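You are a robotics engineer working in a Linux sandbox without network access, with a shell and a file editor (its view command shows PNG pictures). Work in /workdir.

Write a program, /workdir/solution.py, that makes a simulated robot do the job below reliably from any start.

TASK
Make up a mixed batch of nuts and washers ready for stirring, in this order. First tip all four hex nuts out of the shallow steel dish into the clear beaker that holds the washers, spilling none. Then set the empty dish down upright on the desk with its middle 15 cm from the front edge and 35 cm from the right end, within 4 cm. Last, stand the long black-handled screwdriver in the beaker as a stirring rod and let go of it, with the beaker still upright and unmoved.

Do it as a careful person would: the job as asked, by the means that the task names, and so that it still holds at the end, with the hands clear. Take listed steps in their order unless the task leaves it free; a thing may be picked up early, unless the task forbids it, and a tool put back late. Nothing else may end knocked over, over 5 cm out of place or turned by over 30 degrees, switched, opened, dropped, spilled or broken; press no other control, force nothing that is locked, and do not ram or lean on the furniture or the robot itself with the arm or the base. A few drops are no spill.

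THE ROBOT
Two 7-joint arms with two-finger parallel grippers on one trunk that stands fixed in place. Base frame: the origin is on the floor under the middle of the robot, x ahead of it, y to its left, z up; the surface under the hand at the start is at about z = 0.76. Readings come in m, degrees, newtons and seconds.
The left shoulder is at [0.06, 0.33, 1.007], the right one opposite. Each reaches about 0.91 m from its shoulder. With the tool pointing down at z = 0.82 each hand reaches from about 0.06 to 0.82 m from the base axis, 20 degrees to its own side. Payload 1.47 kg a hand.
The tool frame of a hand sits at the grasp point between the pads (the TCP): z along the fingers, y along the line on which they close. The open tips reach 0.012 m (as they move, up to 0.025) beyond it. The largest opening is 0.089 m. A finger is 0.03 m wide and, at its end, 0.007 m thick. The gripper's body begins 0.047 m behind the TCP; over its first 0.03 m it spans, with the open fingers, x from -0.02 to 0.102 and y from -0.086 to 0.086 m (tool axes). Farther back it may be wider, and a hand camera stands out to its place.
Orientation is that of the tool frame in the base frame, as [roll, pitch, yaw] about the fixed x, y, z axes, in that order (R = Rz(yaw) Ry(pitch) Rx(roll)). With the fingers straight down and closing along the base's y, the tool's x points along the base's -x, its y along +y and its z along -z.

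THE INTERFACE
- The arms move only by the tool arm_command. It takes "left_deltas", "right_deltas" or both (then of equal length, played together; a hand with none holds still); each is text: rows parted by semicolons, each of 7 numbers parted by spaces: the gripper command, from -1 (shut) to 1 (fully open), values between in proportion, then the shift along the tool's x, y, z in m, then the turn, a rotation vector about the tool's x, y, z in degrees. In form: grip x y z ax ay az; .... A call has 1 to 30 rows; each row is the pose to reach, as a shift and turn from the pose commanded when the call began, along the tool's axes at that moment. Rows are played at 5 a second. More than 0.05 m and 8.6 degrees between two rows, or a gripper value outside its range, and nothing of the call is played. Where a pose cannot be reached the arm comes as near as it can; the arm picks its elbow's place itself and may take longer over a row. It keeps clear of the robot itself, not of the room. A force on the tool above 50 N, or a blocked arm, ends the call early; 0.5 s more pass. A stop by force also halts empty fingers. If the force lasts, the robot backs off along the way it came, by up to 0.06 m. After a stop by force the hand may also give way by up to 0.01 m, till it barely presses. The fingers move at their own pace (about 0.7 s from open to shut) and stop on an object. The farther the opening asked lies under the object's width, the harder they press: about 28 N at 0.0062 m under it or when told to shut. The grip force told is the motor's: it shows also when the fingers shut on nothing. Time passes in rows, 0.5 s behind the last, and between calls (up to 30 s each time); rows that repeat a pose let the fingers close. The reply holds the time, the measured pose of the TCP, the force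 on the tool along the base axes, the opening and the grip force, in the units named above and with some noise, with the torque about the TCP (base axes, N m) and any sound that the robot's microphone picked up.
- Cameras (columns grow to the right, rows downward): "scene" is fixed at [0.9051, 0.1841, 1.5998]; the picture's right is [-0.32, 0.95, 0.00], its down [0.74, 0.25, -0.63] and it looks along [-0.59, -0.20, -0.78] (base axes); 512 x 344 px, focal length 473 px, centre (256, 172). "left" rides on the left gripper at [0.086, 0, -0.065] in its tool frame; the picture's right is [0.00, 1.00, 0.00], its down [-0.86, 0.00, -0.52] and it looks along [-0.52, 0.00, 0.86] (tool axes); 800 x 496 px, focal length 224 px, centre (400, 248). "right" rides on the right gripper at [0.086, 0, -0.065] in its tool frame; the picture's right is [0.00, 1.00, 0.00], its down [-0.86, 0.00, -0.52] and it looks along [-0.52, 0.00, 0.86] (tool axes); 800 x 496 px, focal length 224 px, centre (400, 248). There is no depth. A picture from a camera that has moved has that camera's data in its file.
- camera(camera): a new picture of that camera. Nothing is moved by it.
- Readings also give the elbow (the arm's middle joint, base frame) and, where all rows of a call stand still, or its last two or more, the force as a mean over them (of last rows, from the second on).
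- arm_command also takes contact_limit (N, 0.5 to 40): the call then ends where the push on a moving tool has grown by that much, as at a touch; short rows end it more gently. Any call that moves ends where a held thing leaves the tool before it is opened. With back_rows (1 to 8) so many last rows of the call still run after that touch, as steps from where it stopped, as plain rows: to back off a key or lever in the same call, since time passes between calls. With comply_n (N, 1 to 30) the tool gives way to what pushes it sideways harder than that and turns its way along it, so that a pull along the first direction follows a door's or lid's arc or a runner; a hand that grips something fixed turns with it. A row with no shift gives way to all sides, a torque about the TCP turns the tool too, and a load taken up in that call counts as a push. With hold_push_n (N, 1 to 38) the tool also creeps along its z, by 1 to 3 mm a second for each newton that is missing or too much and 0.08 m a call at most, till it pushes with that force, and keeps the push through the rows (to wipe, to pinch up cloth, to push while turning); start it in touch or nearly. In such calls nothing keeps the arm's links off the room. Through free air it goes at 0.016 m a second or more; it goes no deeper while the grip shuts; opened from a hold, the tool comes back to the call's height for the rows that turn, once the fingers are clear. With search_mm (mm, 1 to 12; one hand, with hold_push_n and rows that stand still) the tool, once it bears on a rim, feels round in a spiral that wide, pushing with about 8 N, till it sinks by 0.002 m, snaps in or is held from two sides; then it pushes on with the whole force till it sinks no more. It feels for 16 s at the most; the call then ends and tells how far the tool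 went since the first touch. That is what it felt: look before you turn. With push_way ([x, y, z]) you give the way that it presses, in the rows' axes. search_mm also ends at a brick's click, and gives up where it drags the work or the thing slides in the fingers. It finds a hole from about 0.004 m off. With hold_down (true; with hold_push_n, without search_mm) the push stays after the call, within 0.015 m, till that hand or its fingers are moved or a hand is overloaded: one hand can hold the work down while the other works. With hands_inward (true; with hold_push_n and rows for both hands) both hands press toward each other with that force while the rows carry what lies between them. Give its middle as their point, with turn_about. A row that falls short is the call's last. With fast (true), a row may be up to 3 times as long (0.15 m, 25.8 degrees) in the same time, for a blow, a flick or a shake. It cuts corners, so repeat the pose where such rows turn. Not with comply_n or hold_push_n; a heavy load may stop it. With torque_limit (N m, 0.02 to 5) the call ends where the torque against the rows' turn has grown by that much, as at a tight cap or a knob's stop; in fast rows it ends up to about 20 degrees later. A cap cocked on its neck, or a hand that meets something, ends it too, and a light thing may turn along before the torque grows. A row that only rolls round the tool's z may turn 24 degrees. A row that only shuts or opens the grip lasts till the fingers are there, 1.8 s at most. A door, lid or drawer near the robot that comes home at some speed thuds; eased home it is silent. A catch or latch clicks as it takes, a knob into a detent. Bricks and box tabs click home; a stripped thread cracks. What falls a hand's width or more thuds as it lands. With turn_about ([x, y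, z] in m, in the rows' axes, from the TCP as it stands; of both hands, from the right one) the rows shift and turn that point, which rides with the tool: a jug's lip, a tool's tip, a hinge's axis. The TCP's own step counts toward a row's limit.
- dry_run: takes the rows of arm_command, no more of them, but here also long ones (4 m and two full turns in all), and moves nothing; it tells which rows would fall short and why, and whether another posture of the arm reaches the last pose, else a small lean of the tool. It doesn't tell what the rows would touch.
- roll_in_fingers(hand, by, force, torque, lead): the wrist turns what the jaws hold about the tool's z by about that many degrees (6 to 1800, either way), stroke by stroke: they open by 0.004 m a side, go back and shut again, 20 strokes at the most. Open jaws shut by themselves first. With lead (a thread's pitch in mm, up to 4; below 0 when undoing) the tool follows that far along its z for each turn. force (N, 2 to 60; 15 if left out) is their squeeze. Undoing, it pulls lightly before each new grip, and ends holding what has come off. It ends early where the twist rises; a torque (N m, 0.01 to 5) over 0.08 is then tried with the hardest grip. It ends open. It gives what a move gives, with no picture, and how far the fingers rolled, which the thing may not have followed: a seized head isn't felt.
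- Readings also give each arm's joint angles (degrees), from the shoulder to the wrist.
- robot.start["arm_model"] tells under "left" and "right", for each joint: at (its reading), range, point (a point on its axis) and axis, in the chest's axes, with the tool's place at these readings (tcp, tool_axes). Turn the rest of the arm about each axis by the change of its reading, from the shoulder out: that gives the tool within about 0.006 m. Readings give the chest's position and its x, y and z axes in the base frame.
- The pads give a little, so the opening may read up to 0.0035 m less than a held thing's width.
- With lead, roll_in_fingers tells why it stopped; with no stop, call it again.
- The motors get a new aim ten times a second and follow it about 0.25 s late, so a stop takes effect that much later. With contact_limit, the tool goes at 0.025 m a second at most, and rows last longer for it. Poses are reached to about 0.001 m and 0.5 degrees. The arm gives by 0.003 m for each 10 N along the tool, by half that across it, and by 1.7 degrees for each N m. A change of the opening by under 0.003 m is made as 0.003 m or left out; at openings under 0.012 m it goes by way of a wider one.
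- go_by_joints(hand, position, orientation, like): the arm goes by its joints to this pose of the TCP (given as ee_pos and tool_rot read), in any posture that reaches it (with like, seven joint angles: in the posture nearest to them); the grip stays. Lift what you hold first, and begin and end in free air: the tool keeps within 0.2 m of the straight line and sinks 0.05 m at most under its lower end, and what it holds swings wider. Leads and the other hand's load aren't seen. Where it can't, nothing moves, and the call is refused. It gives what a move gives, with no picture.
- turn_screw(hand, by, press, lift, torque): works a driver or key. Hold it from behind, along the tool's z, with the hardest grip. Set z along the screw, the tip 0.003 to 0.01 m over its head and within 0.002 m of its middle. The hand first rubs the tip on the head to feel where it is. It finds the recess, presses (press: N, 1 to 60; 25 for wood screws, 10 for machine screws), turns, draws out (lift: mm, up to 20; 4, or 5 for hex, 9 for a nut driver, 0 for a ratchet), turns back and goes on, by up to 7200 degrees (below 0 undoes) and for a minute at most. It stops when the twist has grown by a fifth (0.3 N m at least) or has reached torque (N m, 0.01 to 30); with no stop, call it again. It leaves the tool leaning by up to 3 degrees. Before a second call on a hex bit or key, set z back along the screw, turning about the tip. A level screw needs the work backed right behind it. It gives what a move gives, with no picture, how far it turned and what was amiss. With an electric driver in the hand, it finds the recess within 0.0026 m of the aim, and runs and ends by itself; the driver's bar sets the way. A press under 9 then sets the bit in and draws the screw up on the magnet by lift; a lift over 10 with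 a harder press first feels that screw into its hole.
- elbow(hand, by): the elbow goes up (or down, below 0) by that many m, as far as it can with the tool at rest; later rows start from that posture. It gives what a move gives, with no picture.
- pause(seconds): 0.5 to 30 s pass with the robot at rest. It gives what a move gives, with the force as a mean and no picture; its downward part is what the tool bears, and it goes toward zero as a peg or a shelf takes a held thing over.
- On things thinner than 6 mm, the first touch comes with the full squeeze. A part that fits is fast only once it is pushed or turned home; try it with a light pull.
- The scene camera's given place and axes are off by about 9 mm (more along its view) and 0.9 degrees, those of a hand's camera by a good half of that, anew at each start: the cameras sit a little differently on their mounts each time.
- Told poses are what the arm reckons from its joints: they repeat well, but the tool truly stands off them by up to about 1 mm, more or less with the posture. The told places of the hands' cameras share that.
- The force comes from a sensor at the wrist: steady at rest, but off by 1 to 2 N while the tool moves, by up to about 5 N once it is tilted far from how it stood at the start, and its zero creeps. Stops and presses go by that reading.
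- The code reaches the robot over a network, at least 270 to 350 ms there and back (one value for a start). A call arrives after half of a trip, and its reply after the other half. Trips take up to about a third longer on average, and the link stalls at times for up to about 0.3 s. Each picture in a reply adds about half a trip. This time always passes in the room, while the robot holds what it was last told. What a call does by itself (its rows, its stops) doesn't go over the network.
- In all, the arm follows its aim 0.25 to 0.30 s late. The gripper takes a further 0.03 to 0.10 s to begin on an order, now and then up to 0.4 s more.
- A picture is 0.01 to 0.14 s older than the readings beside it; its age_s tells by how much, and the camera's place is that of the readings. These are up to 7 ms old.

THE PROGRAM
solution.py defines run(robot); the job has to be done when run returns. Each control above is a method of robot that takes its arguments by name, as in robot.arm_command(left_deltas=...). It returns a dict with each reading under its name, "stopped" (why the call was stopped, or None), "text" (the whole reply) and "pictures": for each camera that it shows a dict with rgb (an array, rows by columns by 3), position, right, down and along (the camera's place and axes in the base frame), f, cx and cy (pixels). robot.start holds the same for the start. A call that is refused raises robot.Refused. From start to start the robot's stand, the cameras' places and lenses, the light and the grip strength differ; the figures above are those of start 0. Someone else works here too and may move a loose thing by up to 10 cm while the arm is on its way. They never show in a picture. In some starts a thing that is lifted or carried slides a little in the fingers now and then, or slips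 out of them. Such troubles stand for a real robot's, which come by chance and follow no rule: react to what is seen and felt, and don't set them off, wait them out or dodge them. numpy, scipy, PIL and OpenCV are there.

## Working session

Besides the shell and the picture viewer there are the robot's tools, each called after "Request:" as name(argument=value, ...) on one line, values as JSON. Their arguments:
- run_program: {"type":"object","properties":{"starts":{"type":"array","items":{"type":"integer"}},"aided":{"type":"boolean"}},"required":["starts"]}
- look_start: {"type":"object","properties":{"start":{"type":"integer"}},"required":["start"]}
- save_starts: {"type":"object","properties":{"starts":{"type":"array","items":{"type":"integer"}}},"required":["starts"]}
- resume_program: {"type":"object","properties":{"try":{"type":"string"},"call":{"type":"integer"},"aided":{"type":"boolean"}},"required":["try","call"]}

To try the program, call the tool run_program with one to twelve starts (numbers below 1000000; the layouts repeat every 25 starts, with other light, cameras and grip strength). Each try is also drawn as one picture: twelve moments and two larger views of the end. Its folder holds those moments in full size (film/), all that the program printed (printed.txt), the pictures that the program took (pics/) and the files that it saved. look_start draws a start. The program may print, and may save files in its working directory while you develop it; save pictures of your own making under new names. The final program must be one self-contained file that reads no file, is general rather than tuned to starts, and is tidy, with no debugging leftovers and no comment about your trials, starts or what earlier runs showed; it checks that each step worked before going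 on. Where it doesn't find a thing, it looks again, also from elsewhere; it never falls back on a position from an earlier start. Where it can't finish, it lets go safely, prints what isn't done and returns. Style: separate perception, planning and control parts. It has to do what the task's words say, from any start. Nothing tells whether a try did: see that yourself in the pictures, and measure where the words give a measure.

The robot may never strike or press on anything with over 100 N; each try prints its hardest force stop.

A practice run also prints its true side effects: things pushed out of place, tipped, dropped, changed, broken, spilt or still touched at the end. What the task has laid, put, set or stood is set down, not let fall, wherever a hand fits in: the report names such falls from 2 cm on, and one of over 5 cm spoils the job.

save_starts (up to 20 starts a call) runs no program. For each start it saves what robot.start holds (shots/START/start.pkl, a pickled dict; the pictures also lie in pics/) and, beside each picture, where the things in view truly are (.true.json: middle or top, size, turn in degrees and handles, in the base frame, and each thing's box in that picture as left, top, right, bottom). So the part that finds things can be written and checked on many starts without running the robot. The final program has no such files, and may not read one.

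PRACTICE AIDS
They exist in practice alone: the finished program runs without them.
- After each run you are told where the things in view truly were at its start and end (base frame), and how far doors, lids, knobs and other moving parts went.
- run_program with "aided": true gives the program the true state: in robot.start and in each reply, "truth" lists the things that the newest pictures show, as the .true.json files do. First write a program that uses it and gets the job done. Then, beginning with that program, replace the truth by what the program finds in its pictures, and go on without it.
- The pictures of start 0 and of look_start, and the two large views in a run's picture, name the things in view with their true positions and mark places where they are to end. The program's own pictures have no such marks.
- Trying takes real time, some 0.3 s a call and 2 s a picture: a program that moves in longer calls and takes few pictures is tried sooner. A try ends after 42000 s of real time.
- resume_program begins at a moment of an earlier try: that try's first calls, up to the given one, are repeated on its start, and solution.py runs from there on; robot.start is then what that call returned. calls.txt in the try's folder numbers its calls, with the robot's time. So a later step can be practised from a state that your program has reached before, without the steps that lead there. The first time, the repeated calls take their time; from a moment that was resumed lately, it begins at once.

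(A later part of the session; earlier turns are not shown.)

View /workdir/tmp/a.png

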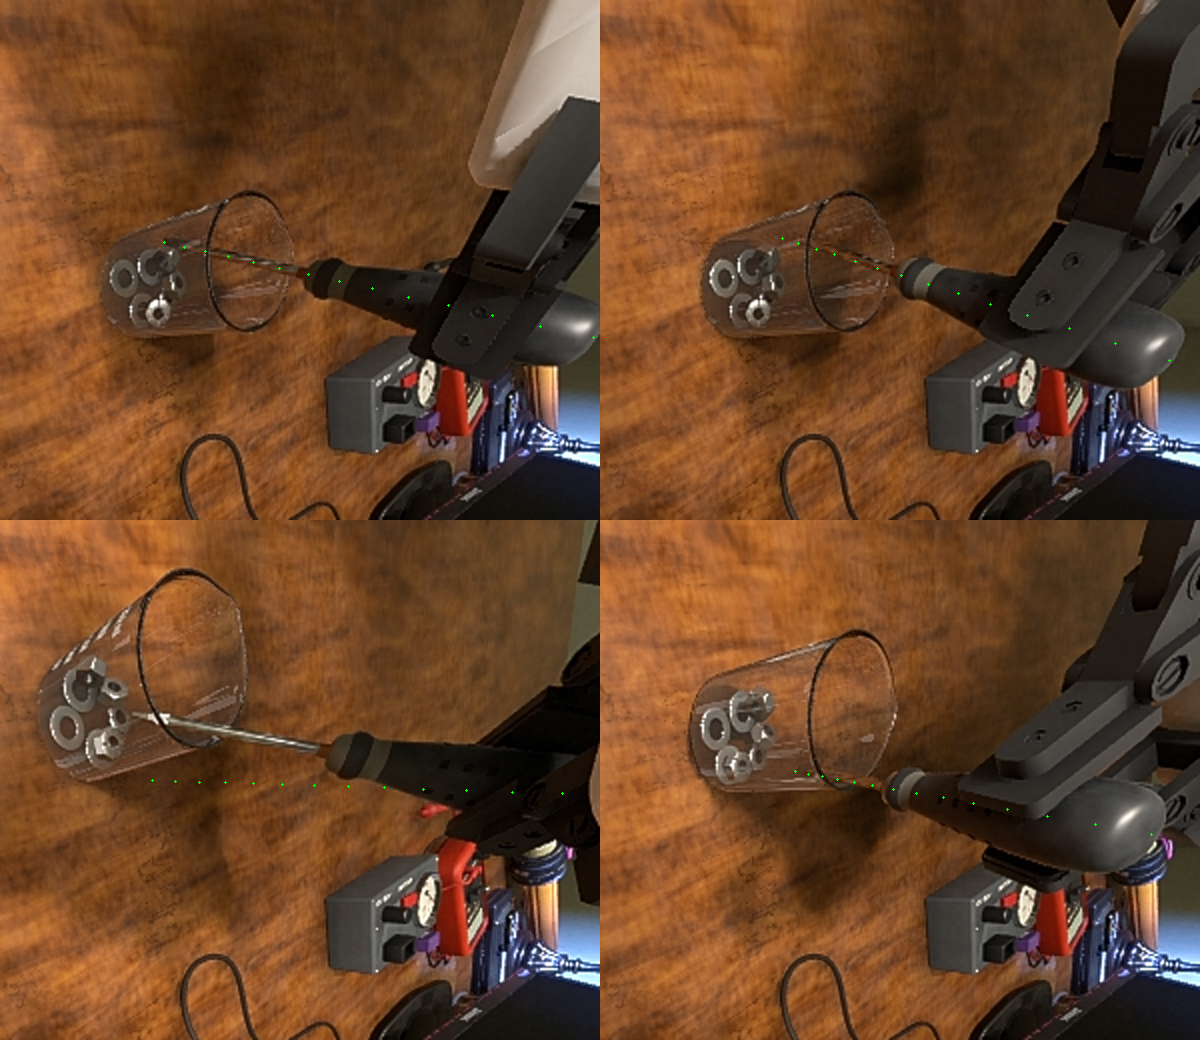

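```bash
cd /workdir/dev && wc -l parts/* && cat parts/30_control.py
```

```text
   83 parts/00_head.py
   80 parts/10_view.py
   83 parts/12_calib.py
  101 parts/14_fit.py
  241 parts/16_things.py
  246 parts/20_plan.py
  525 parts/30_control.py
 1359 total

# ======================================================================================================
# Control
# ======================================================================================================

class Setback(Exception):
    """A step did not work as meant and may be tried again."""


class Unfinished(Exception):
    """The job cannot be carried on."""


class Arm:
    """One arm, moved through poses in the base frame."""
    FREE, CARRY, GENTLE = (0.04, 7.5), (0.02, 5.0), (0.006, 2.0)

    def __init__(self, robot, hand):
        self.robot, self.hand = robot, hand
        self.reading = robot.start
        self.asked_gap = FULL_GAP
        self.mount = np.zeros(6)
        self.held = self.hold = self.first_hold = self.first_slip = None

    @property
    def pose(self):
        return Pose(np.array(self.reading[self.hand + '_ee_pos'], float),
                    Rotation.from_euler('xyz', self.reading[self.hand + '_tool_rot'], degrees=True).as_matrix())

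    @property
    def gap(self):
        return self.reading[self.hand + '_finger_gap']

    @property
    def load(self):
        """The pose of the held thing."""
        return self.pose.then(self.hold)

    def look(self):
        picture = self.robot.camera(camera=self.hand)['pictures'][self.hand]
        return View(picture, self.hand, self.pose, self.gap, self.mount)

    def rows(self, poses):
        grip, here, rows = 2 * self.asked_gap / FULL_GAP - 1, self.pose.inverse(), []
        for pose in poses:
            change = here.then(pose)
            turn = Rotation.from_matrix(change.axes).as_rotvec(degrees=True)
            rows.append(' '.join(f'{value:.5f}' for value in (grip, *change.place, *turn)))
        return {self.hand + '_deltas': '; '.join(rows)}

    def reaches(self, poses):
        return 'fall short' not in self.robot.dry_run(**self.rows(poses))['text']

    def play(self, poses, **options):
        """Play the poses; tell whether that ended early."""
        for first in range(0, len(poses), 30):
            self.reading = self.robot.arm_command(**self.rows(poses[first:first + 30]), **options)
            if self.held and (self.gap < 0.002 or 'left the tool' in str(self.reading['stopped'])):
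                lost, self.held = self.held, None
                raise Setback(f'the {lost} slipped out of the fingers')
            if self.reading['stopped']:
                return True
        return False

    def move(self, waypoints, pace, slack=0.01):
        """Move through free air and check the arrival."""
        poses = []
        for start, end in zip([self.pose, *waypoints], waypoints):
            poses += steps_between(start, end, *pace)
        if self.play(poses):
            raise Setback(f'the {self.hand} arm was stopped: {self.reading["stopped"]}')
        left_over = self.pose.inverse().then(poses[-1])
        if np.linalg.norm(left_over.place) + 0.1 * Rotation.from_matrix(left_over.axes).magnitude() > slack:
            raise Setback(f'the {self.hand} arm fell short')

    def travel(self, pose, gap=None, slack=0.01):
        """Take the empty hand to a pose, over the things on the desk."""
        waypoints = route(self.hand, self.pose, pose)
        if gap is not None and self.pose.place[2] < TRAVEL_HEIGHT - 0.04:
            self.move(waypoints[:1], self.FREE)
        self.asked_gap = self.asked_gap if gap is None else gap
        self.move(waypoints, self.FREE, slack)

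    def rest(self):
        """Take the empty hand out of the way, and undo the drift of the arm's posture toward its joints' ends."""
        self.travel(REST[self.hand], FULL_GAP, slack=0.1)
        place, turn, joints = (list(self.reading[self.hand + key]) for key in ('_ee_pos', '_tool_rot', '_joint angles'))
        if abs(np.subtract(joints, REST_JOINTS[self.hand])).max() > 12:
            with suppress(self.robot.Refused):
                self.reading = self.robot.go_by_joints(hand=self.hand, position=place, orientation=turn,
                                                       like=REST_JOINTS[self.hand])

    def carry(self, frames, pace, slack=0.01):
        """Take the held thing through these poses."""
        self.move([holding(frame, self.hold) for frame in frames], pace, slack)

    def feel_toward(self, pose, force, stride=0.002):
        """Move slowly toward a pose; tell whether the tool touched something on the way."""
        return self.play(steps_between(self.pose, pose, stride, 2.0), contact_limit=force)

    def set_gap(self, gap):
        self.asked_gap = gap
        self.play([self.pose])

    def take(self, name, hold, slip=0.0):
        """Note a fresh hold, and what the cameras measure for it as the zero of later slips."""
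        self.held, self.hold, self.first_hold, self.first_slip = name, hold, hold, slip

    def follow(self, slip):
        """Bring the hold up to date with a measured slip; return how far the thing has slid toward the tips."""
        change = slip - self.first_slip
        self.hold = Pose(*(part[0] for part in slipped(self.first_hold, change[None])))
        return change[1]

    def release(self, gap):
        self.held = None
        self.set_gap(gap)


class Job:
    """The three steps, each checked with the cameras and tried again after a setback."""
    FINDERS = {'dish': (find_dish, 0.38), 'beaker': (find_beaker, 0.42), 'screwdriver': (find_driver, 0.48)}

    def __init__(self, robot):
        self.robot = robot
        self.left, self.right = Arm(robot, 'left'), Arm(robot, 'right')
        self.wood = self.desk = self.first_views = None
        self.places = {}
        self.bad_pinches = []
        self.tipped = self.dish_was_set_down = self.driver_went_in = False
        self.not_done = ['tip the nuts into the beaker', 'set the dish down at its place',
                         'stand the screwdriver in the beaker']
        self.faults = set()

    def run(self):
        self.attempt(self.survey, 2)
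        for step in (self.tip_nuts, self.place_dish, self.stand_driver):
            self.attempt(step, 14)
            self.not_done.pop(0)

    def attempt(self, step, tries):
        for _ in range(tries):
            try:
                return step()
            except (Setback, self.robot.Refused) as setback:
                print(f'Setback: {setback}.')
            self.clear_hands()
            if self.left.held:
                raise Unfinished(f'the {self.left.held} could not be put down')
        raise Unfinished('too many setbacks')

    def clear_hands(self):
        """Put down what is held where it was taken from, and take both hands out of the way."""
        for arm in (self.left, self.right):
            for _ in range(3):
                try:
                    if arm.held == 'dish':
                        self.set_dish_down(self.places['dish'])
                    elif arm.held == 'screwdriver':
                        self.lay_driver_down()
                    arm.rest()
                    break
                except (Setback, self.robot.Refused) as setback:
                    print(f'Setback: {setback}.')

    # ---- Looking ------------------------------------------------------------------------------------

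    def survey(self):
        """Look over the desk with both hands, calibrate their cameras and find the desk's edges and the things."""
        views = []
        for poses in SURVEYS:
            fresh = []
            for arm in (self.right, self.left):
                for pose in poses[arm.hand]:
                    arm.travel(pose, slack=0.1)
                    fresh.append(arm.look())
                arm.rest()
            views += fresh
            self.wood = wood_warmth(views)
            mounts, agreeing = calibrate(views, self.wood)
            self.left.mount, self.right.mount = mounts['left'], mounts['right']
            self.desk = find_desk(views, self.wood)
            if self.desk is None or agreeing < 40:
                continue
            self.first_views = self.first_views or fresh
            front = self.desk.corner[0]
            if all([self.spot(name, fresh, ((front, -0.6), (front + 0.4, 0.6))) for name in self.FINDERS]):
                return
        raise Setback('the desk or a thing on it was not found')

    def spot(self, name, views, corners=None):
        """Find a thing in these views, by default round its last place; tell whether it was found."""
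        finder, least = self.FINDERS[name]
        if corners is None:
            corners = (self.places[name][:2] - 0.14, self.places[name][:2] + 0.14)
        match = finder(views, self.wood, *corners)
        NOTE('spot', name, match)
        if match.score >= least:
            self.places[name] = match.at
        return match.score >= least

    def locate(self, name, arm):
        """Find a thing anew with an empty hand, from one viewpoint after another."""
        for pose in viewpoints(arm.hand, name, self.places[name]):
            arm.travel(pose, FULL_GAP, slack=0.1)
            view = arm.look()
            if self.spot(name, [view]):
                return view
        self.clear_hands()
        self.attempt(self.survey, 2)
        raise Setback(f'the {name} had to be sought all over the desk')

    def recheck(self, name, view, tolerance):
        """Make sure that a thing is still about where it was last seen."""
        before = self.places[name]
        if not self.spot(name, [view]):
            raise Setback(f'the {name} is not to be seen at its place')
        if apart(self.places[name], before) > tolerance:
            raise Setback(f'the {name} has moved')

    def heed_beaker(self, view):
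        """Before a hand goes down near the beaker, make sure that this view does not plainly show it elsewhere."""
        place = self.places['beaker']
        match = find_beaker([view], self.wood, place - 0.14, place + 0.14)
        NOTE('heed', match)
        if match.score > 0.55 and apart(match.at, place) > 0.025:
            self.places['beaker'] = match.at
            raise Setback('the beaker has moved')

    # ---- The dish -----------------------------------------------------------------------------------

    def pinch_heading(self, place):
        """The best heading at which the arm reaches the wall of the dish standing at this place."""
        for angle in pinch_headings(place, self.places['beaker'], self.bad_pinches):
            pinch = pinch_pose(place, angle)
            if self.left.reaches([pinch.advanced(-0.11), pinch]):
                return angle
        raise Setback("the dish's place is out of reach")

    def pick_dish(self):
        """Pinch the dish's wall and lift the dish a little."""
        arm = self.left
        angle = self.pinch_heading(self.places['dish'])
        arm.travel(pinch_pose(self.places['dish'], angle).advanced(-0.11), PINCH_GAP)
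        view = arm.look()
        self.recheck('dish', view, 0.015)
        self.heed_beaker(view)
        arm.move([pinch_pose(self.places['dish'], angle).advanced(-0.03)], Arm.CARRY)
        self.recheck('dish', arm.look(), 0.006)
        pinch = pinch_pose(self.places['dish'], angle)
        if not arm.feel_toward(pinch, 3.0, 0.004):
            arm.set_gap(0.012)
            arm.feel_toward(pinch.advanced(0.008), 2.0, 0.001)
        deep_enough = arm.pose.place[2] < pinch.place[2] + 0.0005
        if deep_enough:
            arm.set_gap(0.0)
        hold = pinch_hold(arm.pose, angle)
        match = find_dish_slip(arm.look(), self.wood, hold)
        NOTE('pinch', angle, arm.pose.place[2] - pinch.place[2], arm.gap, match)
        if not (deep_enough and 0.002 < arm.gap < 0.011 and match.score > 0.45):
            self.bad_pinches.append(angle)
            self.leave_dish()
            raise Setback('the fingers did not get a proper hold of the dish')
        arm.take('dish', hold, match.at)
        self.dish_was_set_down = False
        arm.move([arm.pose.shifted(0.025 * UP)], Arm.GENTLE)
        self.check_dish(0.0055)

    def look_at_dish(self):
        """See how the dish sits in the fingers: the view, and how far it has slid (None if that doesn't show)."""
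        view = self.left.look()
        match = find_dish_slip(view, self.wood, self.left.first_hold)
        NOTE('slip', match)
        return view, self.left.follow(match.at) if match.score > 0.32 else None

    def check_dish(self, allowed):
        view, slid = self.look_at_dish()
        if slid is None or slid > allowed:
            raise Setback('the dish has slid in the fingers')
        return view

    def leave_dish(self):
        self.left.release(PINCH_GAP)
        self.left.move([self.left.pose.advanced(-0.03)], Arm.GENTLE)
        self.left.move([self.left.pose.advanced(-0.08)], Arm.CARRY)

    def set_dish_down(self, place):
        """Carry the level dish over a place, lower it till it touches and let go."""
        arm = self.left
        angle = self.pinch_heading(place)
        arm.carry(dish_route(arm.load, place, angle, self.places['beaker']), Arm.CARRY)
        self.look_at_dish()
        touched = arm.feel_toward(holding(level_dish(place, angle, -0.03), arm.hold), 2.0, 0.001)
        NOTE('down', touched, arm.load.place)
        if not touched or arm.load.place[2] > DESK_HEIGHT + DISH_HEIGHT + 0.01:
            arm.move([arm.pose.shifted(0.03 * UP)], Arm.GENTLE)
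            raise Setback('the dish did not come to rest on the desk')
        self.places['dish'], self.dish_was_set_down = np.array(place), True
        self.leave_dish()

    def tilt_dish(self, pour, tilts):
        self.left.carry([tipped_dish(self.places['beaker'], pour, tilt) for tilt in tilts], (0.02, 7.5))

    def aim_dish(self):
        """Bring the dish half tilted over the beaker, and see that the beaker is there; return the way to tip."""
        arm = self.left
        for _ in range(4):
            beaker = self.places['beaker']
            for pour in pour_options(beaker):
                if arm.reaches([holding(tipped_dish(beaker, pour, tilt), arm.hold) for tilt in range(0, 121, 15)]):
                    break
            else:
                raise Unfinished('the beaker is out of reach')
            NOTE('pour', pour)
            arm.carry([tipped_dish(beaker, pour, 0)], (0.015, 4.0))
            self.check_dish(0.007)
            self.tilt_dish(pour, HALF_TILT[1:])
            view, slid = self.look_at_dish()
            view.hide(dish_outline(arm.load))
            match = glass_rim_near(view, beaker)
            NOTE('confirm', match)
            loose = slid is not None and slid > 0.009
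            if not loose and match.score > 0.58 and apart(match.at, beaker) < 0.008:
                return pour
            self.tilt_dish(pour, HALF_TILT[::-2])
            if loose:
                raise Setback('the dish has slid in the fingers')
            self.locate_beaker_past_dish(pour.grip)
        raise Setback('the dish could not be brought over the beaker')

    def locate_beaker_past_dish(self, angle):
        for frame in dish_viewpoints(self.places['beaker'], angle):
            self.left.carry([frame], Arm.CARRY, slack=0.1)
            view = self.check_dish(0.009)
            view.hide(dish_outline(self.left.load))
            if self.spot('beaker', [view]):
                return
        raise Setback('the beaker is not to be seen')

    def tip_nuts(self):
        arm = self.left
        self.locate('beaker', arm)
        view = self.locate('dish', arm)
        if self.tipped and not has_nuts(view, level_dish(self.places['dish'], 0.0)):
            return
        self.spot('beaker', [view])
        self.pick_dish()
        arm.carry([level_dish(arm.load.place, bearing(arm.load.axes[:, 0]), DISH_CARRY_LIFT)], Arm.CARRY)
        self.check_dish(0.007)
        pour = self.aim_dish()
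        self.tipped = True
        self.tilt_dish(pour, FULL_TILT)
        self.tilt_dish(pour, TILT_BACK)
        if has_nuts(self.look_at_dish()[0], arm.load):
            raise Setback('there are still nuts in the dish')

    def place_dish(self):
        arm, goal = self.left, self.desk.place(GOAL_FROM_FRONT, GOAL_FROM_RIGHT)
        if not arm.held:
            self.spot('beaker', [self.locate('dish', arm)])
            if self.dish_was_set_down and apart(self.places['dish'], goal) < 0.02:
                return
            self.pick_dish()
        self.set_dish_down(goal)
        self.recheck('dish', arm.look(), 0.02)

    # ---- The screwdriver ----------------------------------------------------------------------------

    def pick_driver(self):
        """Grip the handle with the left hand, as deep as the desk allows, and lift the screwdriver a little."""
        arm, lying = self.left, self.places['screwdriver']
        room = off_beaker(hand_points(handle_pose(lying), 0.05), self.places['beaker'])
        if room < -0.01:
            raise Unfinished('the screwdriver lies too close to the beaker')
        arm.travel(handle_pose(lying).shifted(0.14 * UP), 0.05 if room > 0.008 else 0.036)
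        arm.move([handle_pose(lying).shifted(0.06 * UP)], Arm.CARRY)
        self.recheck('screwdriver', arm.look(), 0.012)
        self.heed_beaker(self.right.look())
        lying = self.places['screwdriver'] = across_only(lying, self.places['screwdriver'])
        grip = handle_pose(lying)
        if not arm.feel_toward(grip.shifted(0.004 * UP), 3.0, 0.004):
            arm.set_gap(0.034)
            arm.feel_toward(grip.shifted(-0.003 * UP), 1.5, 0.001)
        deep_enough = arm.pose.place[2] < grip.place[2] + 0.005
        if deep_enough:
            arm.set_gap(0.0)
        NOTE('grip', arm.pose.place[2] - grip.place[2], arm.gap)
        if not (deep_enough and 0.019 < arm.gap < 0.031):
            self.leave_lying_driver()
            raise Setback('the fingers did not get a proper hold of the screwdriver')
        arm.take('screwdriver', arm.pose.inverse().then(lying_frame(lying)))
        arm.move([arm.pose.shifted(0.025 * UP)], Arm.GENTLE)
        if self.look_at_driver()[1] > 0.0035:
            raise Setback('the screwdriver has slid in the fingers')

    def look_at_driver(self):
        """See how the screwdriver sits in the fingers: the watching hand's view, and how far it has slid."""
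        view = self.right.look()
        match = find_driver_slip(view, self.left.pose, self.left.first_hold)
        NOTE('sdslip', match)
        return view, self.left.follow(match.at) if match.score > 0.25 else 0.0

    def leave_lying_driver(self):
        self.left.release(0.05)
        self.left.move([self.left.pose.shifted(0.05 * UP)], Arm.CARRY)

    def lay_driver_down(self):
        """Lay the held screwdriver back where it was taken from."""
        arm, lying = self.left, lying_frame(self.places['screwdriver'])
        arm.carry(driver_route_back(arm.load, lying.shifted(0.02 * UP)), Arm.CARRY)
        self.driver_went_in = False
        arm.feel_toward(holding(lying.shifted(-0.008 * UP), arm.hold), 1.5)
        self.leave_lying_driver()

    def watch_beaker(self):
        """Put the right hand where it sees the beaker from the side; return its views from above and from there."""
        above = self.locate('beaker', self.right)
        self.right.travel(watch_pose(self.places['beaker']), slack=0.1)
        return [above, self.right.look()]

    def look_for_spill(self, views):
        """Note it if something small and new lies on the desk, other than the things of the job."""
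        known = [(self.places['beaker'], BEAKER_RADIUS + 0.005), (self.places['dish'], DISH_RADIUS + 0.01),
                 *((point, 0.025) for point in lying_frame(self.places['screwdriver']).point(DRIVER_SPINE))]
        for stray in find_strays(self.first_views, views, self.wood, self.places['beaker']):
            if all(apart(stray, place) > radius for place, radius in known):
                self.faults.add('a nut seems to lie on the desk')

    def aim_driver(self):
        """Bring the screwdriver's tip over the beaker, and see that the beaker is there; return the way it leans."""
        arm = self.left
        for _ in range(4):
            beaker = self.places['beaker']
            for angle in standing_headings(beaker):
                stages = driver_stages(beaker, angle)
                if arm.reaches([holding(frame, arm.hold) for frame in stages]):
                    break
            else:
                raise Unfinished('the beaker is out of reach')
            arm.carry(driver_route(arm.load, stages[0], arm.hold, beaker), Arm.CARRY)
            if not self.spot('beaker', [self.look_at_driver()[0]]):
                break
            if apart(self.places['beaker'], beaker) < 0.008:
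                self.places['beaker'] = beaker
                return angle
            self.right.travel(watch_pose(self.places['beaker']), slack=0.1)
            self.spot('beaker', [self.right.look()])
        raise Setback('the screwdriver could not be brought over the beaker')

    def touch_floor(self, angle):
        """Lower the tip within the beaker, with the screwdriver leaning this way; return how high it touches."""
        arm = self.left
        above, floor = driver_stages(self.places['beaker'], angle)[-2:]
        arm.carry([raised(arm.load, above.place[2]), above], (0.01, 3.0))
        self.look_at_driver()
        if not arm.feel_toward(holding(floor, arm.hold), 1.5):
            raise Setback("the screwdriver did not touch the beaker's floor")
        NOTE('touch', arm.load.place[2] - DESK_HEIGHT, angle)
        return arm.load.place[2] - DESK_HEIGHT

    def find_footing(self, first):
        """Try places along the wall for the tip, which stands badly on a nut; return the way to lean from the best."""
        arm, heights = self.left, {}
        for angle in first + FOOTING_TURNS:
            if arm.reaches([holding(frame, arm.hold) for frame in driver_stages(self.places['beaker'], angle)[-2:]]):
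                heights[angle] = self.touch_floor(angle)
                if heights[angle] < CLEAR_FLOOR:
                    return angle
        lowest = min(heights, key=heights.get, default=first)
        self.touch_floor(lowest)
        return lowest

    def let_driver_lean(self, angle):
        """Lean the screwdriver to the rim, let go and draw the hand away; return the views of how it then stands."""
        arm = self.left
        arm.carry([leaning_driver(self.places['beaker'], angle, arm.load.place[2] - DESK_HEIGHT)], (0.005, 1.0))
        arm.release(0.035)
        self.robot.pause(seconds=1.0)
        arm.set_gap(0.07)
        arm.move([arm.pose.advanced(-0.08)], (0.01, 3.0))
        views = [arm.look(), self.right.look()]
        arm.move([arm.pose.shifted(0.08 * UP)], Arm.FREE, slack=0.1)
        return views

    def look_again_at_beaker(self):
        self.right.travel(watch_pose(self.places['beaker']), slack=0.1)
        self.left.travel(second_look_pose(self.places['beaker']), slack=0.1)
        return [self.left.look(), self.right.look()]

    def driver_stands(self, views):
        """Whether the screwdriver shows standing in the beaker; note it if the beaker then isn't at its place."""
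        beaker = beaker_near(views, self.wood, self.places['beaker'])
        standing = find_standing_driver(views, self.wood, beaker.at)
        NOTE('end', beaker, standing)
        if standing.score < 0.35:
            return False
        if beaker.score < 0.35 or apart(beaker.at, self.places['beaker']) > 0.01:
            self.faults.add('the beaker does not seem to stand where it stood')
        return True

    def stand_driver(self):
        arm = self.left
        if self.driver_went_in and self.driver_stands(self.look_again_at_beaker()):
            return
        arm.rest()
        self.look_for_spill([*self.watch_beaker(), self.locate('screwdriver', arm)])
        self.pick_driver()
        self.spot('beaker', [self.right.look()])
        angle = self.aim_driver()
        self.driver_went_in = True
        arm.carry(driver_stages(self.places['beaker'], angle)[:-1], (0.01, 3.0))
        views = self.let_driver_lean(self.find_footing(angle))
        if not self.driver_stands(views):
            raise Setback('the screwdriver is not to be seen in the beaker')


def run(robot):
    job = Job(robot)
    try:
        job.run()
    except Unfinished as reason:
        print(f'Giving up: {reason}. Not done: {"; ".join(job.not_done)}.')
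    job.clear_hands()
    for fault in sorted(job.faults):
        print(f'Not as asked: {fault}.')
```

```bash
cd /workdir/dev && cat parts/00_head.py parts/20_plan.py && cat inj_foot.py build.py ed.py
```

```text
"""Tip the nuts into the beaker, set the dish down at its place, stand the screwdriver in the beaker.

The file has three parts: perception (what the hand cameras show), planning (which poses to take)
and control (moving the arms and checking every step).  Lengths are in metres, angles in degrees.
"""
from collections import namedtuple
from contextlib import suppress
from itertools import combinations, product

import cv2
import numpy as np
from scipy.ndimage import correlate1d, maximum_filter1d
from scipy.optimize import least_squares
from scipy.spatial.transform import Rotation

# The task's measures.
GOAL_FROM_FRONT = 0.15
GOAL_FROM_RIGHT = 0.35
DESK_HEIGHT = 0.76

# The things.
DISH_RADIUS = 0.0495
DISH_HEIGHT = 0.019
DISH_WALL_LEAN = 21.0
BEAKER_RADIUS = 0.0345
BEAKER_HEIGHT = 0.095
DRIVER_LENGTH = 0.194
DRIVER_SLOPE = 3.0

# The hands.
FULL_GAP = 0.0888
FINGER_REACH = 0.0245
PAD_END = np.array([0.0, 0.0, 0.017])
SHOULDER = {'left': np.array([0.06, 0.33]), 'right': np.array([0.06, -0.33])}

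UP = np.array([0.0, 0.0, 1.0])
POINTING_DOWN = np.diag([-1.0, 1.0, -1.0])


class Pose(namedtuple('Pose', 'place axes')):
    """A frame: its origin, and its axes as the columns of a matrix."""

    def point(self, local):
        return self.place + np.asarray(local) @ self.axes.T

    def then(self, inner):
        """A frame that is given within this one."""
        return Pose(self.point(inner.place), self.axes @ inner.axes)

    def inverse(self):
        return Pose(-self.place @ self.axes, self.axes.T)

    def shifted(self, shift):
        return Pose(self.place + shift, self.axes)

    def advanced(self, distance):
        """This frame, moved along its own z."""
        return self.shifted(distance * self.axes[:, 2])


def heading(angle):
    """The level unit vector at this angle from the base's x."""
    angle = np.radians(angle)
    return np.stack([np.cos(angle), np.sin(angle), np.zeros_like(angle)], -1)


def bearing(vector):
    return float(np.degrees(np.arctan2(vector[1], vector[0])))


def about(axis, angle):
    """The matrix of a turn about this axis."""
    return Rotation.from_rotvec(unit(np.asarray(axis, float)) * np.radians(angle)).as_matrix()


def unit(vectors):
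    return vectors / np.maximum(np.linalg.norm(vectors, axis=-1, keepdims=True), 1e-9)


def apart(a, b):
    """The level distance between two places."""
    return float(np.hypot(a[0] - b[0], a[1] - b[1]))


# ======================================================================================================
# Planning
# ======================================================================================================

TRAVEL_HEIGHT = DESK_HEIGHT + 0.17
LOWEST_YAW = {'left': -25.0, 'right': -335.0}


def on_desk(place, height=0.0):
    return np.array([place[0], place[1], DESK_HEIGHT + height])


def hanging(place, height, yaw, pitch=0.0, roll=0.0):
    """A tool pose this high over a place, with the fingers down and the camera looking toward the yaw."""
    return Pose(on_desk(place, height), about(UP, yaw) @ about((0, 1, 0), pitch) @ about((1, 0, 0), roll)
                @ POINTING_DOWN)


REST = {'left': hanging((0.42, 0.36), 0.34, 105), 'right': hanging((0.36, -0.52), 0.34, -60)}
REST_JOINTS = {'left': [25, -25, -22, 117, -9, 87, -70], 'right': [28, -36, -42, 117, -23, 92, -129]}
SURVEYS = (
    {'left': (hanging((0.5, 0.15), 0.26, 15), hanging((0.55, -0.08), 0.22, 45), hanging((0.56, 0.06), 0.22, 70),
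              hanging((0.46, 0.24), 0.24, 105, 15)),
     'right': (hanging((0.5, -0.05), 0.26, -15), hanging((0.46, -0.14), 0.24, -100, 15))},
    {'left': (hanging((0.55, 0.3), 0.33, 100), hanging((0.52, 0.05), 0.33, 10)),
     'right': (hanging((0.52, -0.1), 0.33, -10), hanging((0.48, -0.4), 0.33, -80))},
)
VIEW_YAWS = {('left', 'dish'): (60, 100, 20, 80, 10), ('left', 'beaker'): (60, 100, 20, 80, 10),
             ('left', 'screwdriver'): (195, 130, 170, 100, 60), ('right', 'beaker'): (-40, -100, -20, -70, -10)}


def viewpoints(hand, name, place):
    """Poses from which a hand's camera sees a thing's place and surroundings: near at first, then from elsewhere."""
    shifts = ((0, 0), (0, 0), (-0.08, 0), (0, 0.12), (0, -0.12))
    for yaw, height, shift in zip(VIEW_YAWS[hand, name], (0.22, 0.26, 0.32, 0.32, 0.32), shifts):
        reach = np.asarray(place[:2]) + shift + 0.03 * heading(yaw)[:2] - SHOULDER[hand]
        yield hanging(SHOULDER[hand] + reach * min(1.0, 0.64 / np.linalg.norm(reach)), height, yaw)


def yaw_of(hand, axes):
    """The tool's yaw, counted within the range through which that hand's wrist turns."""
    return (bearing(axes[:, 1]) - 90 - LOWEST_YAW[hand]) % 360 + LOWEST_YAW[hand]


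def steps_between(start, end, stride, turn):
    """Poses from one pose to another, no farther apart than this stride and turn."""
    rotation = Rotation.from_matrix(start.axes.T @ end.axes).as_rotvec()
    count = int(max(np.linalg.norm(end.place - start.place) / stride, np.degrees(np.linalg.norm(rotation)) / turn)) + 1
    return [Pose(start.place + share * (end.place - start.place),
                 start.axes @ Rotation.from_rotvec(share * rotation).as_matrix())
            for share in np.arange(1, count + 1) / count]


def raised(pose, level):
    """This pose, lifted as far as it lies under that level."""
    return pose.shifted(max(0.0, level - pose.place[2]) * UP)


def route(hand, start, end):
    """Waypoints for an empty hand: up clear of the things, across with the wrist turning its free way, down."""
    first, last = raised(start, TRAVEL_HEIGHT), raised(end, TRAVEL_HEIGHT)
    swing = yaw_of(hand, end.axes) - yaw_of(hand, start.axes)
    halfway = [Pose((first.place + last.place) / 2, about(UP, swing / 2) @ start.axes)] if abs(swing) > 150 else []
    return [first, *halfway, last, end]


def off_beaker(points, beaker):
    """How far the nearest of these points stays from the beaker."""
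    beside = np.linalg.norm(points[:, :2] - beaker, axis=1) - BEAKER_RADIUS
    return float(np.maximum(beside, points[:, 2] - DESK_HEIGHT - BEAKER_HEIGHT).min())


def hand_points(tool, gap):
    """Points on the outside of the hand, with its camera and wrist."""
    body = list(product(np.linspace(-0.035, 0.102, 7), (-0.045, 0, 0.045), (-0.047, -0.08, -0.12)))
    fingers = [(x, side * (gap / 2 + out), z) for x in (-0.02, 0.02) for side in (-1, 1)
               for out, z in ((0.01, FINGER_REACH), (0.022, -0.012), (0.042, -0.047))]
    return tool.point(body + fingers)


def holding(thing, hold):
    """The tool pose that brings a thing, held like this, to this pose."""
    return thing.then(hold.inverse())


# ---- The dish: its frame lies in the middle of its rim, x away from the fingers and z up -------------

PINCH_GAP = 0.022
DISH_CARRY_LIFT = BEAKER_HEIGHT + 0.028
LIP_OVER_RIM = np.array([(0, DISH_HEIGHT + 0.028), (20, 0.03), (55, 0.016), (75, 0.004), (90, 0.001), (120, 0.001)])

HALF_TILT = np.linspace(0, 55, 23)
FULL_TILT = np.r_[56:78:2, 78:99, 99:116:2]
TILT_BACK = np.linspace(115, 0, 19)

Pour = namedtuple('Pour', 'way grip')


def level_dish(place, angle, lift=0.0):
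    return Pose(on_desk(place, DISH_HEIGHT + lift), about(UP, angle))


def pinch_pose(place, angle):
    """The tool pose with one finger on either side of the dish's wall, short of its floor."""
    axes = about(UP, angle + 90) @ about((1, 0, 0), -DISH_WALL_LEAN) @ POINTING_DOWN
    return Pose(on_desk(place, 0.008) - 0.0425 * heading(angle), axes).advanced(-FINGER_REACH)


def pinch_hold(tool, angle):
    """The dish in the tool frame, when the fingers have shut at this pose on the wall of the standing dish."""
    tips = tool.advanced(FINGER_REACH).place
    wall = 0.0425 - (DESK_HEIGHT + 0.008 - tips[2]) * np.tan(np.radians(DISH_WALL_LEAN))
    return tool.inverse().then(level_dish(tips + wall * heading(angle), angle))


def pinch_headings(place, beaker, avoided):
    """Headings from which to pinch the dish here: best those that are clear of the beaker and easy on the arm."""
    liked = bearing(place - SHOULDER['left']) + 45

    def cost(angle):
        clearance = min(off_beaker(hand_points(pinch_pose(place, angle).advanced(-back), PINCH_GAP), beaker)
                        for back in (0.0, 0.04))
        return (max(0.0, 0.036 - clearance) * 1e4 + abs(angle - liked)
                + 200 * any(abs(angle - other) < 35 for other in avoided))
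    return sorted(np.arange(-90.0, 111.0, 10.0), key=cost)


def passing_lift(place, angle, beaker):
    """The least lift at which the pinched dish and the hand pass this place clear of the beaker."""
    if apart(place, beaker) > DISH_RADIUS + BEAKER_RADIUS + 0.02:
        for lift in np.arange(0.035, DISH_CARRY_LIFT, 0.01):
            if off_beaker(hand_points(pinch_pose(place, angle).shifted(lift * UP), PINCH_GAP), beaker) > 0.02:
                return lift
    return DISH_CARRY_LIFT


def dish_route(start, place, angle, beaker):
    """Poses of the level dish from this pose to just above a place, no higher than the beaker demands."""
    low = level_dish(place, angle, 0.018)
    if apart(start.place, place) < 0.02:
        return [low]
    count = int(apart(start.place, place) / 0.018) + 2
    stops = list(zip(np.linspace(start.place[:2], place[:2], count),
                     np.linspace(bearing(start.axes[:, 0]), angle, count)))
    lifts = [passing_lift(*stop, beaker) for stop in stops]
    return [level_dish(*stop, max(lifts[max(k - 1, 0):k + 2])) for k, stop in enumerate(stops)] + [low]


def dish_viewpoints(beaker, angle):
    """Poses of the carried dish at which the hand's camera sees the beaker's place and its surroundings."""
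    return [level_dish(on_desk(beaker) + 0.06 * heading(angle) + aside * heading(angle + 90), angle, 0.2)
            for aside in (0.04, -0.04, 0.11)]


def pour_options(beaker):
    """Ways to tip the dish, across the arm's reach, and the heading that it then has from the fingers."""
    ways = bearing(beaker - SHOULDER['left']) + np.array([110, 120, 100, 90])
    return [Pour(way, way - offset) for offset in (45, 58, 70) for way in ways]


def tipped_dish(beaker, pour, tilt):
    """The dish at this tilt, with the lowest point of its rim just over the beaker's mouth."""
    way = heading(pour.way)
    tipping = about(np.cross(UP, way), tilt)
    lip = on_desk(beaker, BEAKER_HEIGHT + np.interp(tilt, *LIP_OVER_RIM.T)) - 0.008 * way
    return Pose(lip - tipping @ way * DISH_RADIUS, tipping @ about(UP, pour.grip))


# ---- The screwdriver: its frame lies in its tip, x toward the butt -----------------------------------

DRIVER_GRIP_AT = 0.165
DRIVER_SPINE = np.outer(np.linspace(0, DRIVER_LENGTH, 14), (1, 0, 0))
TIP_OVER_RIM = BEAKER_HEIGHT + 0.022
CLEAR_FLOOR = 0.0095
FOOTING_TURNS = np.array([0.0, -40.0, 35.0, -75.0])


def driver_frame(tip, angle, rise):
    """The screwdriver with its tip here and its butt toward this heading, raised by this angle."""
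    return Pose(tip, about(UP, angle) @ about((0, 1, 0), -rise))


def lying_frame(at):
    return driver_frame(lying_driver(at[None])[0][0], at[2], DRIVER_SLOPE)


def across_only(far, near):
    """A lying screwdriver's place along its axis from a far view, and across it from a near one."""
    across = heading(near[2] + 90)[:2]
    return np.r_[far[:2] + across * (across @ (near[:2] - far[:2])), near[2]]


def handle_pose(at):
    """The tool pose with the fingertips on the desk on either side of the handle's thickest part."""
    return hanging(lying_frame(at).point((DRIVER_GRIP_AT, 0, 0)), FINGER_REACH, at[2] + 180)


def standing_headings(beaker):
    """Headings toward which the screwdriver may lean in the beaker."""
    return bearing(beaker - SHOULDER['left']) + np.array([45, 60, 30, 75, 15])


def driver_in_beaker(beaker, angle, lean, tip_back, tip_height):
    return driver_frame(on_desk(beaker, tip_height) - tip_back * heading(angle), angle, 90 - lean)


def driver_stages(beaker, angle):
    """The way in: the tip over the mouth, down toward the near wall, and to where it must meet the floor."""
    return [driver_in_beaker(beaker, angle, *stage) for stage in
            ((20, 0.0, TIP_OVER_RIM), (20, 0.018, 0.07), (22, 0.023, 0.04), (22, 0.023, -0.01))]


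def leaning_driver(beaker, angle, tip_height):
    """The screwdriver on its tip, all but resting against the far rim."""
    return driver_in_beaker(beaker, angle, 26, 0.023, tip_height + 0.001)


def above_rim(frame):
    """The screwdriver raised till its tip is higher than the beaker."""
    return raised(frame, DESK_HEIGHT + TIP_OVER_RIM)


def driver_route(start, over, hold, beaker):
    """Poses of the screwdriver from this one to over the beaker: rising on the way, or first where room is short."""
    beside = over.shifted(min(0.09, apart(start.place, beaker)) * unit((start.place - over.place) * (1, 1, 0)))
    rising = steps_between(start, beside, 0.03, 12.0)
    room = min(off_beaker(np.vstack([frame.point(DRIVER_SPINE), hand_points(holding(frame, hold), 0.026)]), beaker)
               for frame in rising)
    return [*rising, over] if room > 0.03 else [above_rim(start), over]


def driver_route_back(start, low):
    """Poses of the screwdriver from this one to a low one over the desk."""
    return [low] if apart(start.place, low.place) < 0.02 else [above_rim(start), above_rim(low), low]


def watch_pose(beaker):
    """The right hand's pose for seeing the beaker and what is held over it from the side."""
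    return hanging(beaker + (0.055, -0.185), 0.175, -8, pitch=15, roll=35)



def second_look_pose(beaker):
    """The left hand's pose for seeing the beaker from well above a screwdriver that stands in it."""
    return hanging(beaker + (-0.03, 0.07), 0.27, 100)


# ---- injection: probe all places, end on a chosen one, and miss the first final look ----
_tf, _ds = Job.touch_floor, Job.driver_stands
_F = dict(n=0)
def _tf2(self, angle):
    h = _tf(self, angle); _F['n'] += 1
    b = self.places['beaker']
    want = (4 if b[0] < .545 else 3 if b[1] < .005 else 2 if b[1] > .055 else 4)
    return 0.015 if _F['n'] == want else 0.02
def _ds2(self, views):
    r = _ds(self, views)
    if not _F.get('missed'): _F['missed'] = 1; return False
    return r
Job.touch_floor, Job.driver_stands = _tf2, _ds2
import glob,sys,re
def source(): return ''.join(open(f).read() for f in sorted(glob.glob('/workdir/dev/parts/*.py'))).rstrip()+'\n'
def build(): open('/workdir/dev/sol.py','w').write(source()+'\ndef NOTE(*a): pass\n')
if __name__=='__main__':
    build(); s=source()
    if 'final' in sys.argv: s=re.sub(r'(?m)^ *NOTE\(.*\n','',s)
    else:
        s+=open('/workdir/dev/devhook.py').read()
        for f in sys.argv[1:]: s+=open(f).read()
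    open('/workdir/solution.py','w').write(s)
T='/workdir/dev/parts/16_things.py'; P='/workdir/dev/parts/20_plan.py'; C='/workdir/dev/parts/30_control.py'; H='/workdir/dev/parts/00_head.py'; F='/workdir/dev/parts/14_fit.py'
def sub(f,a,b):
    s=open(f).read(); assert s.count(a)==1,(f,a,s.count(a)); open(f,'w').write(s.replace(a,b))
def span(f,a,b,new):
    s=open(f).read(); i=s.index(a); j=s.index(b,i); open(f,'w').write(s[:i]+new+s[j:])
```

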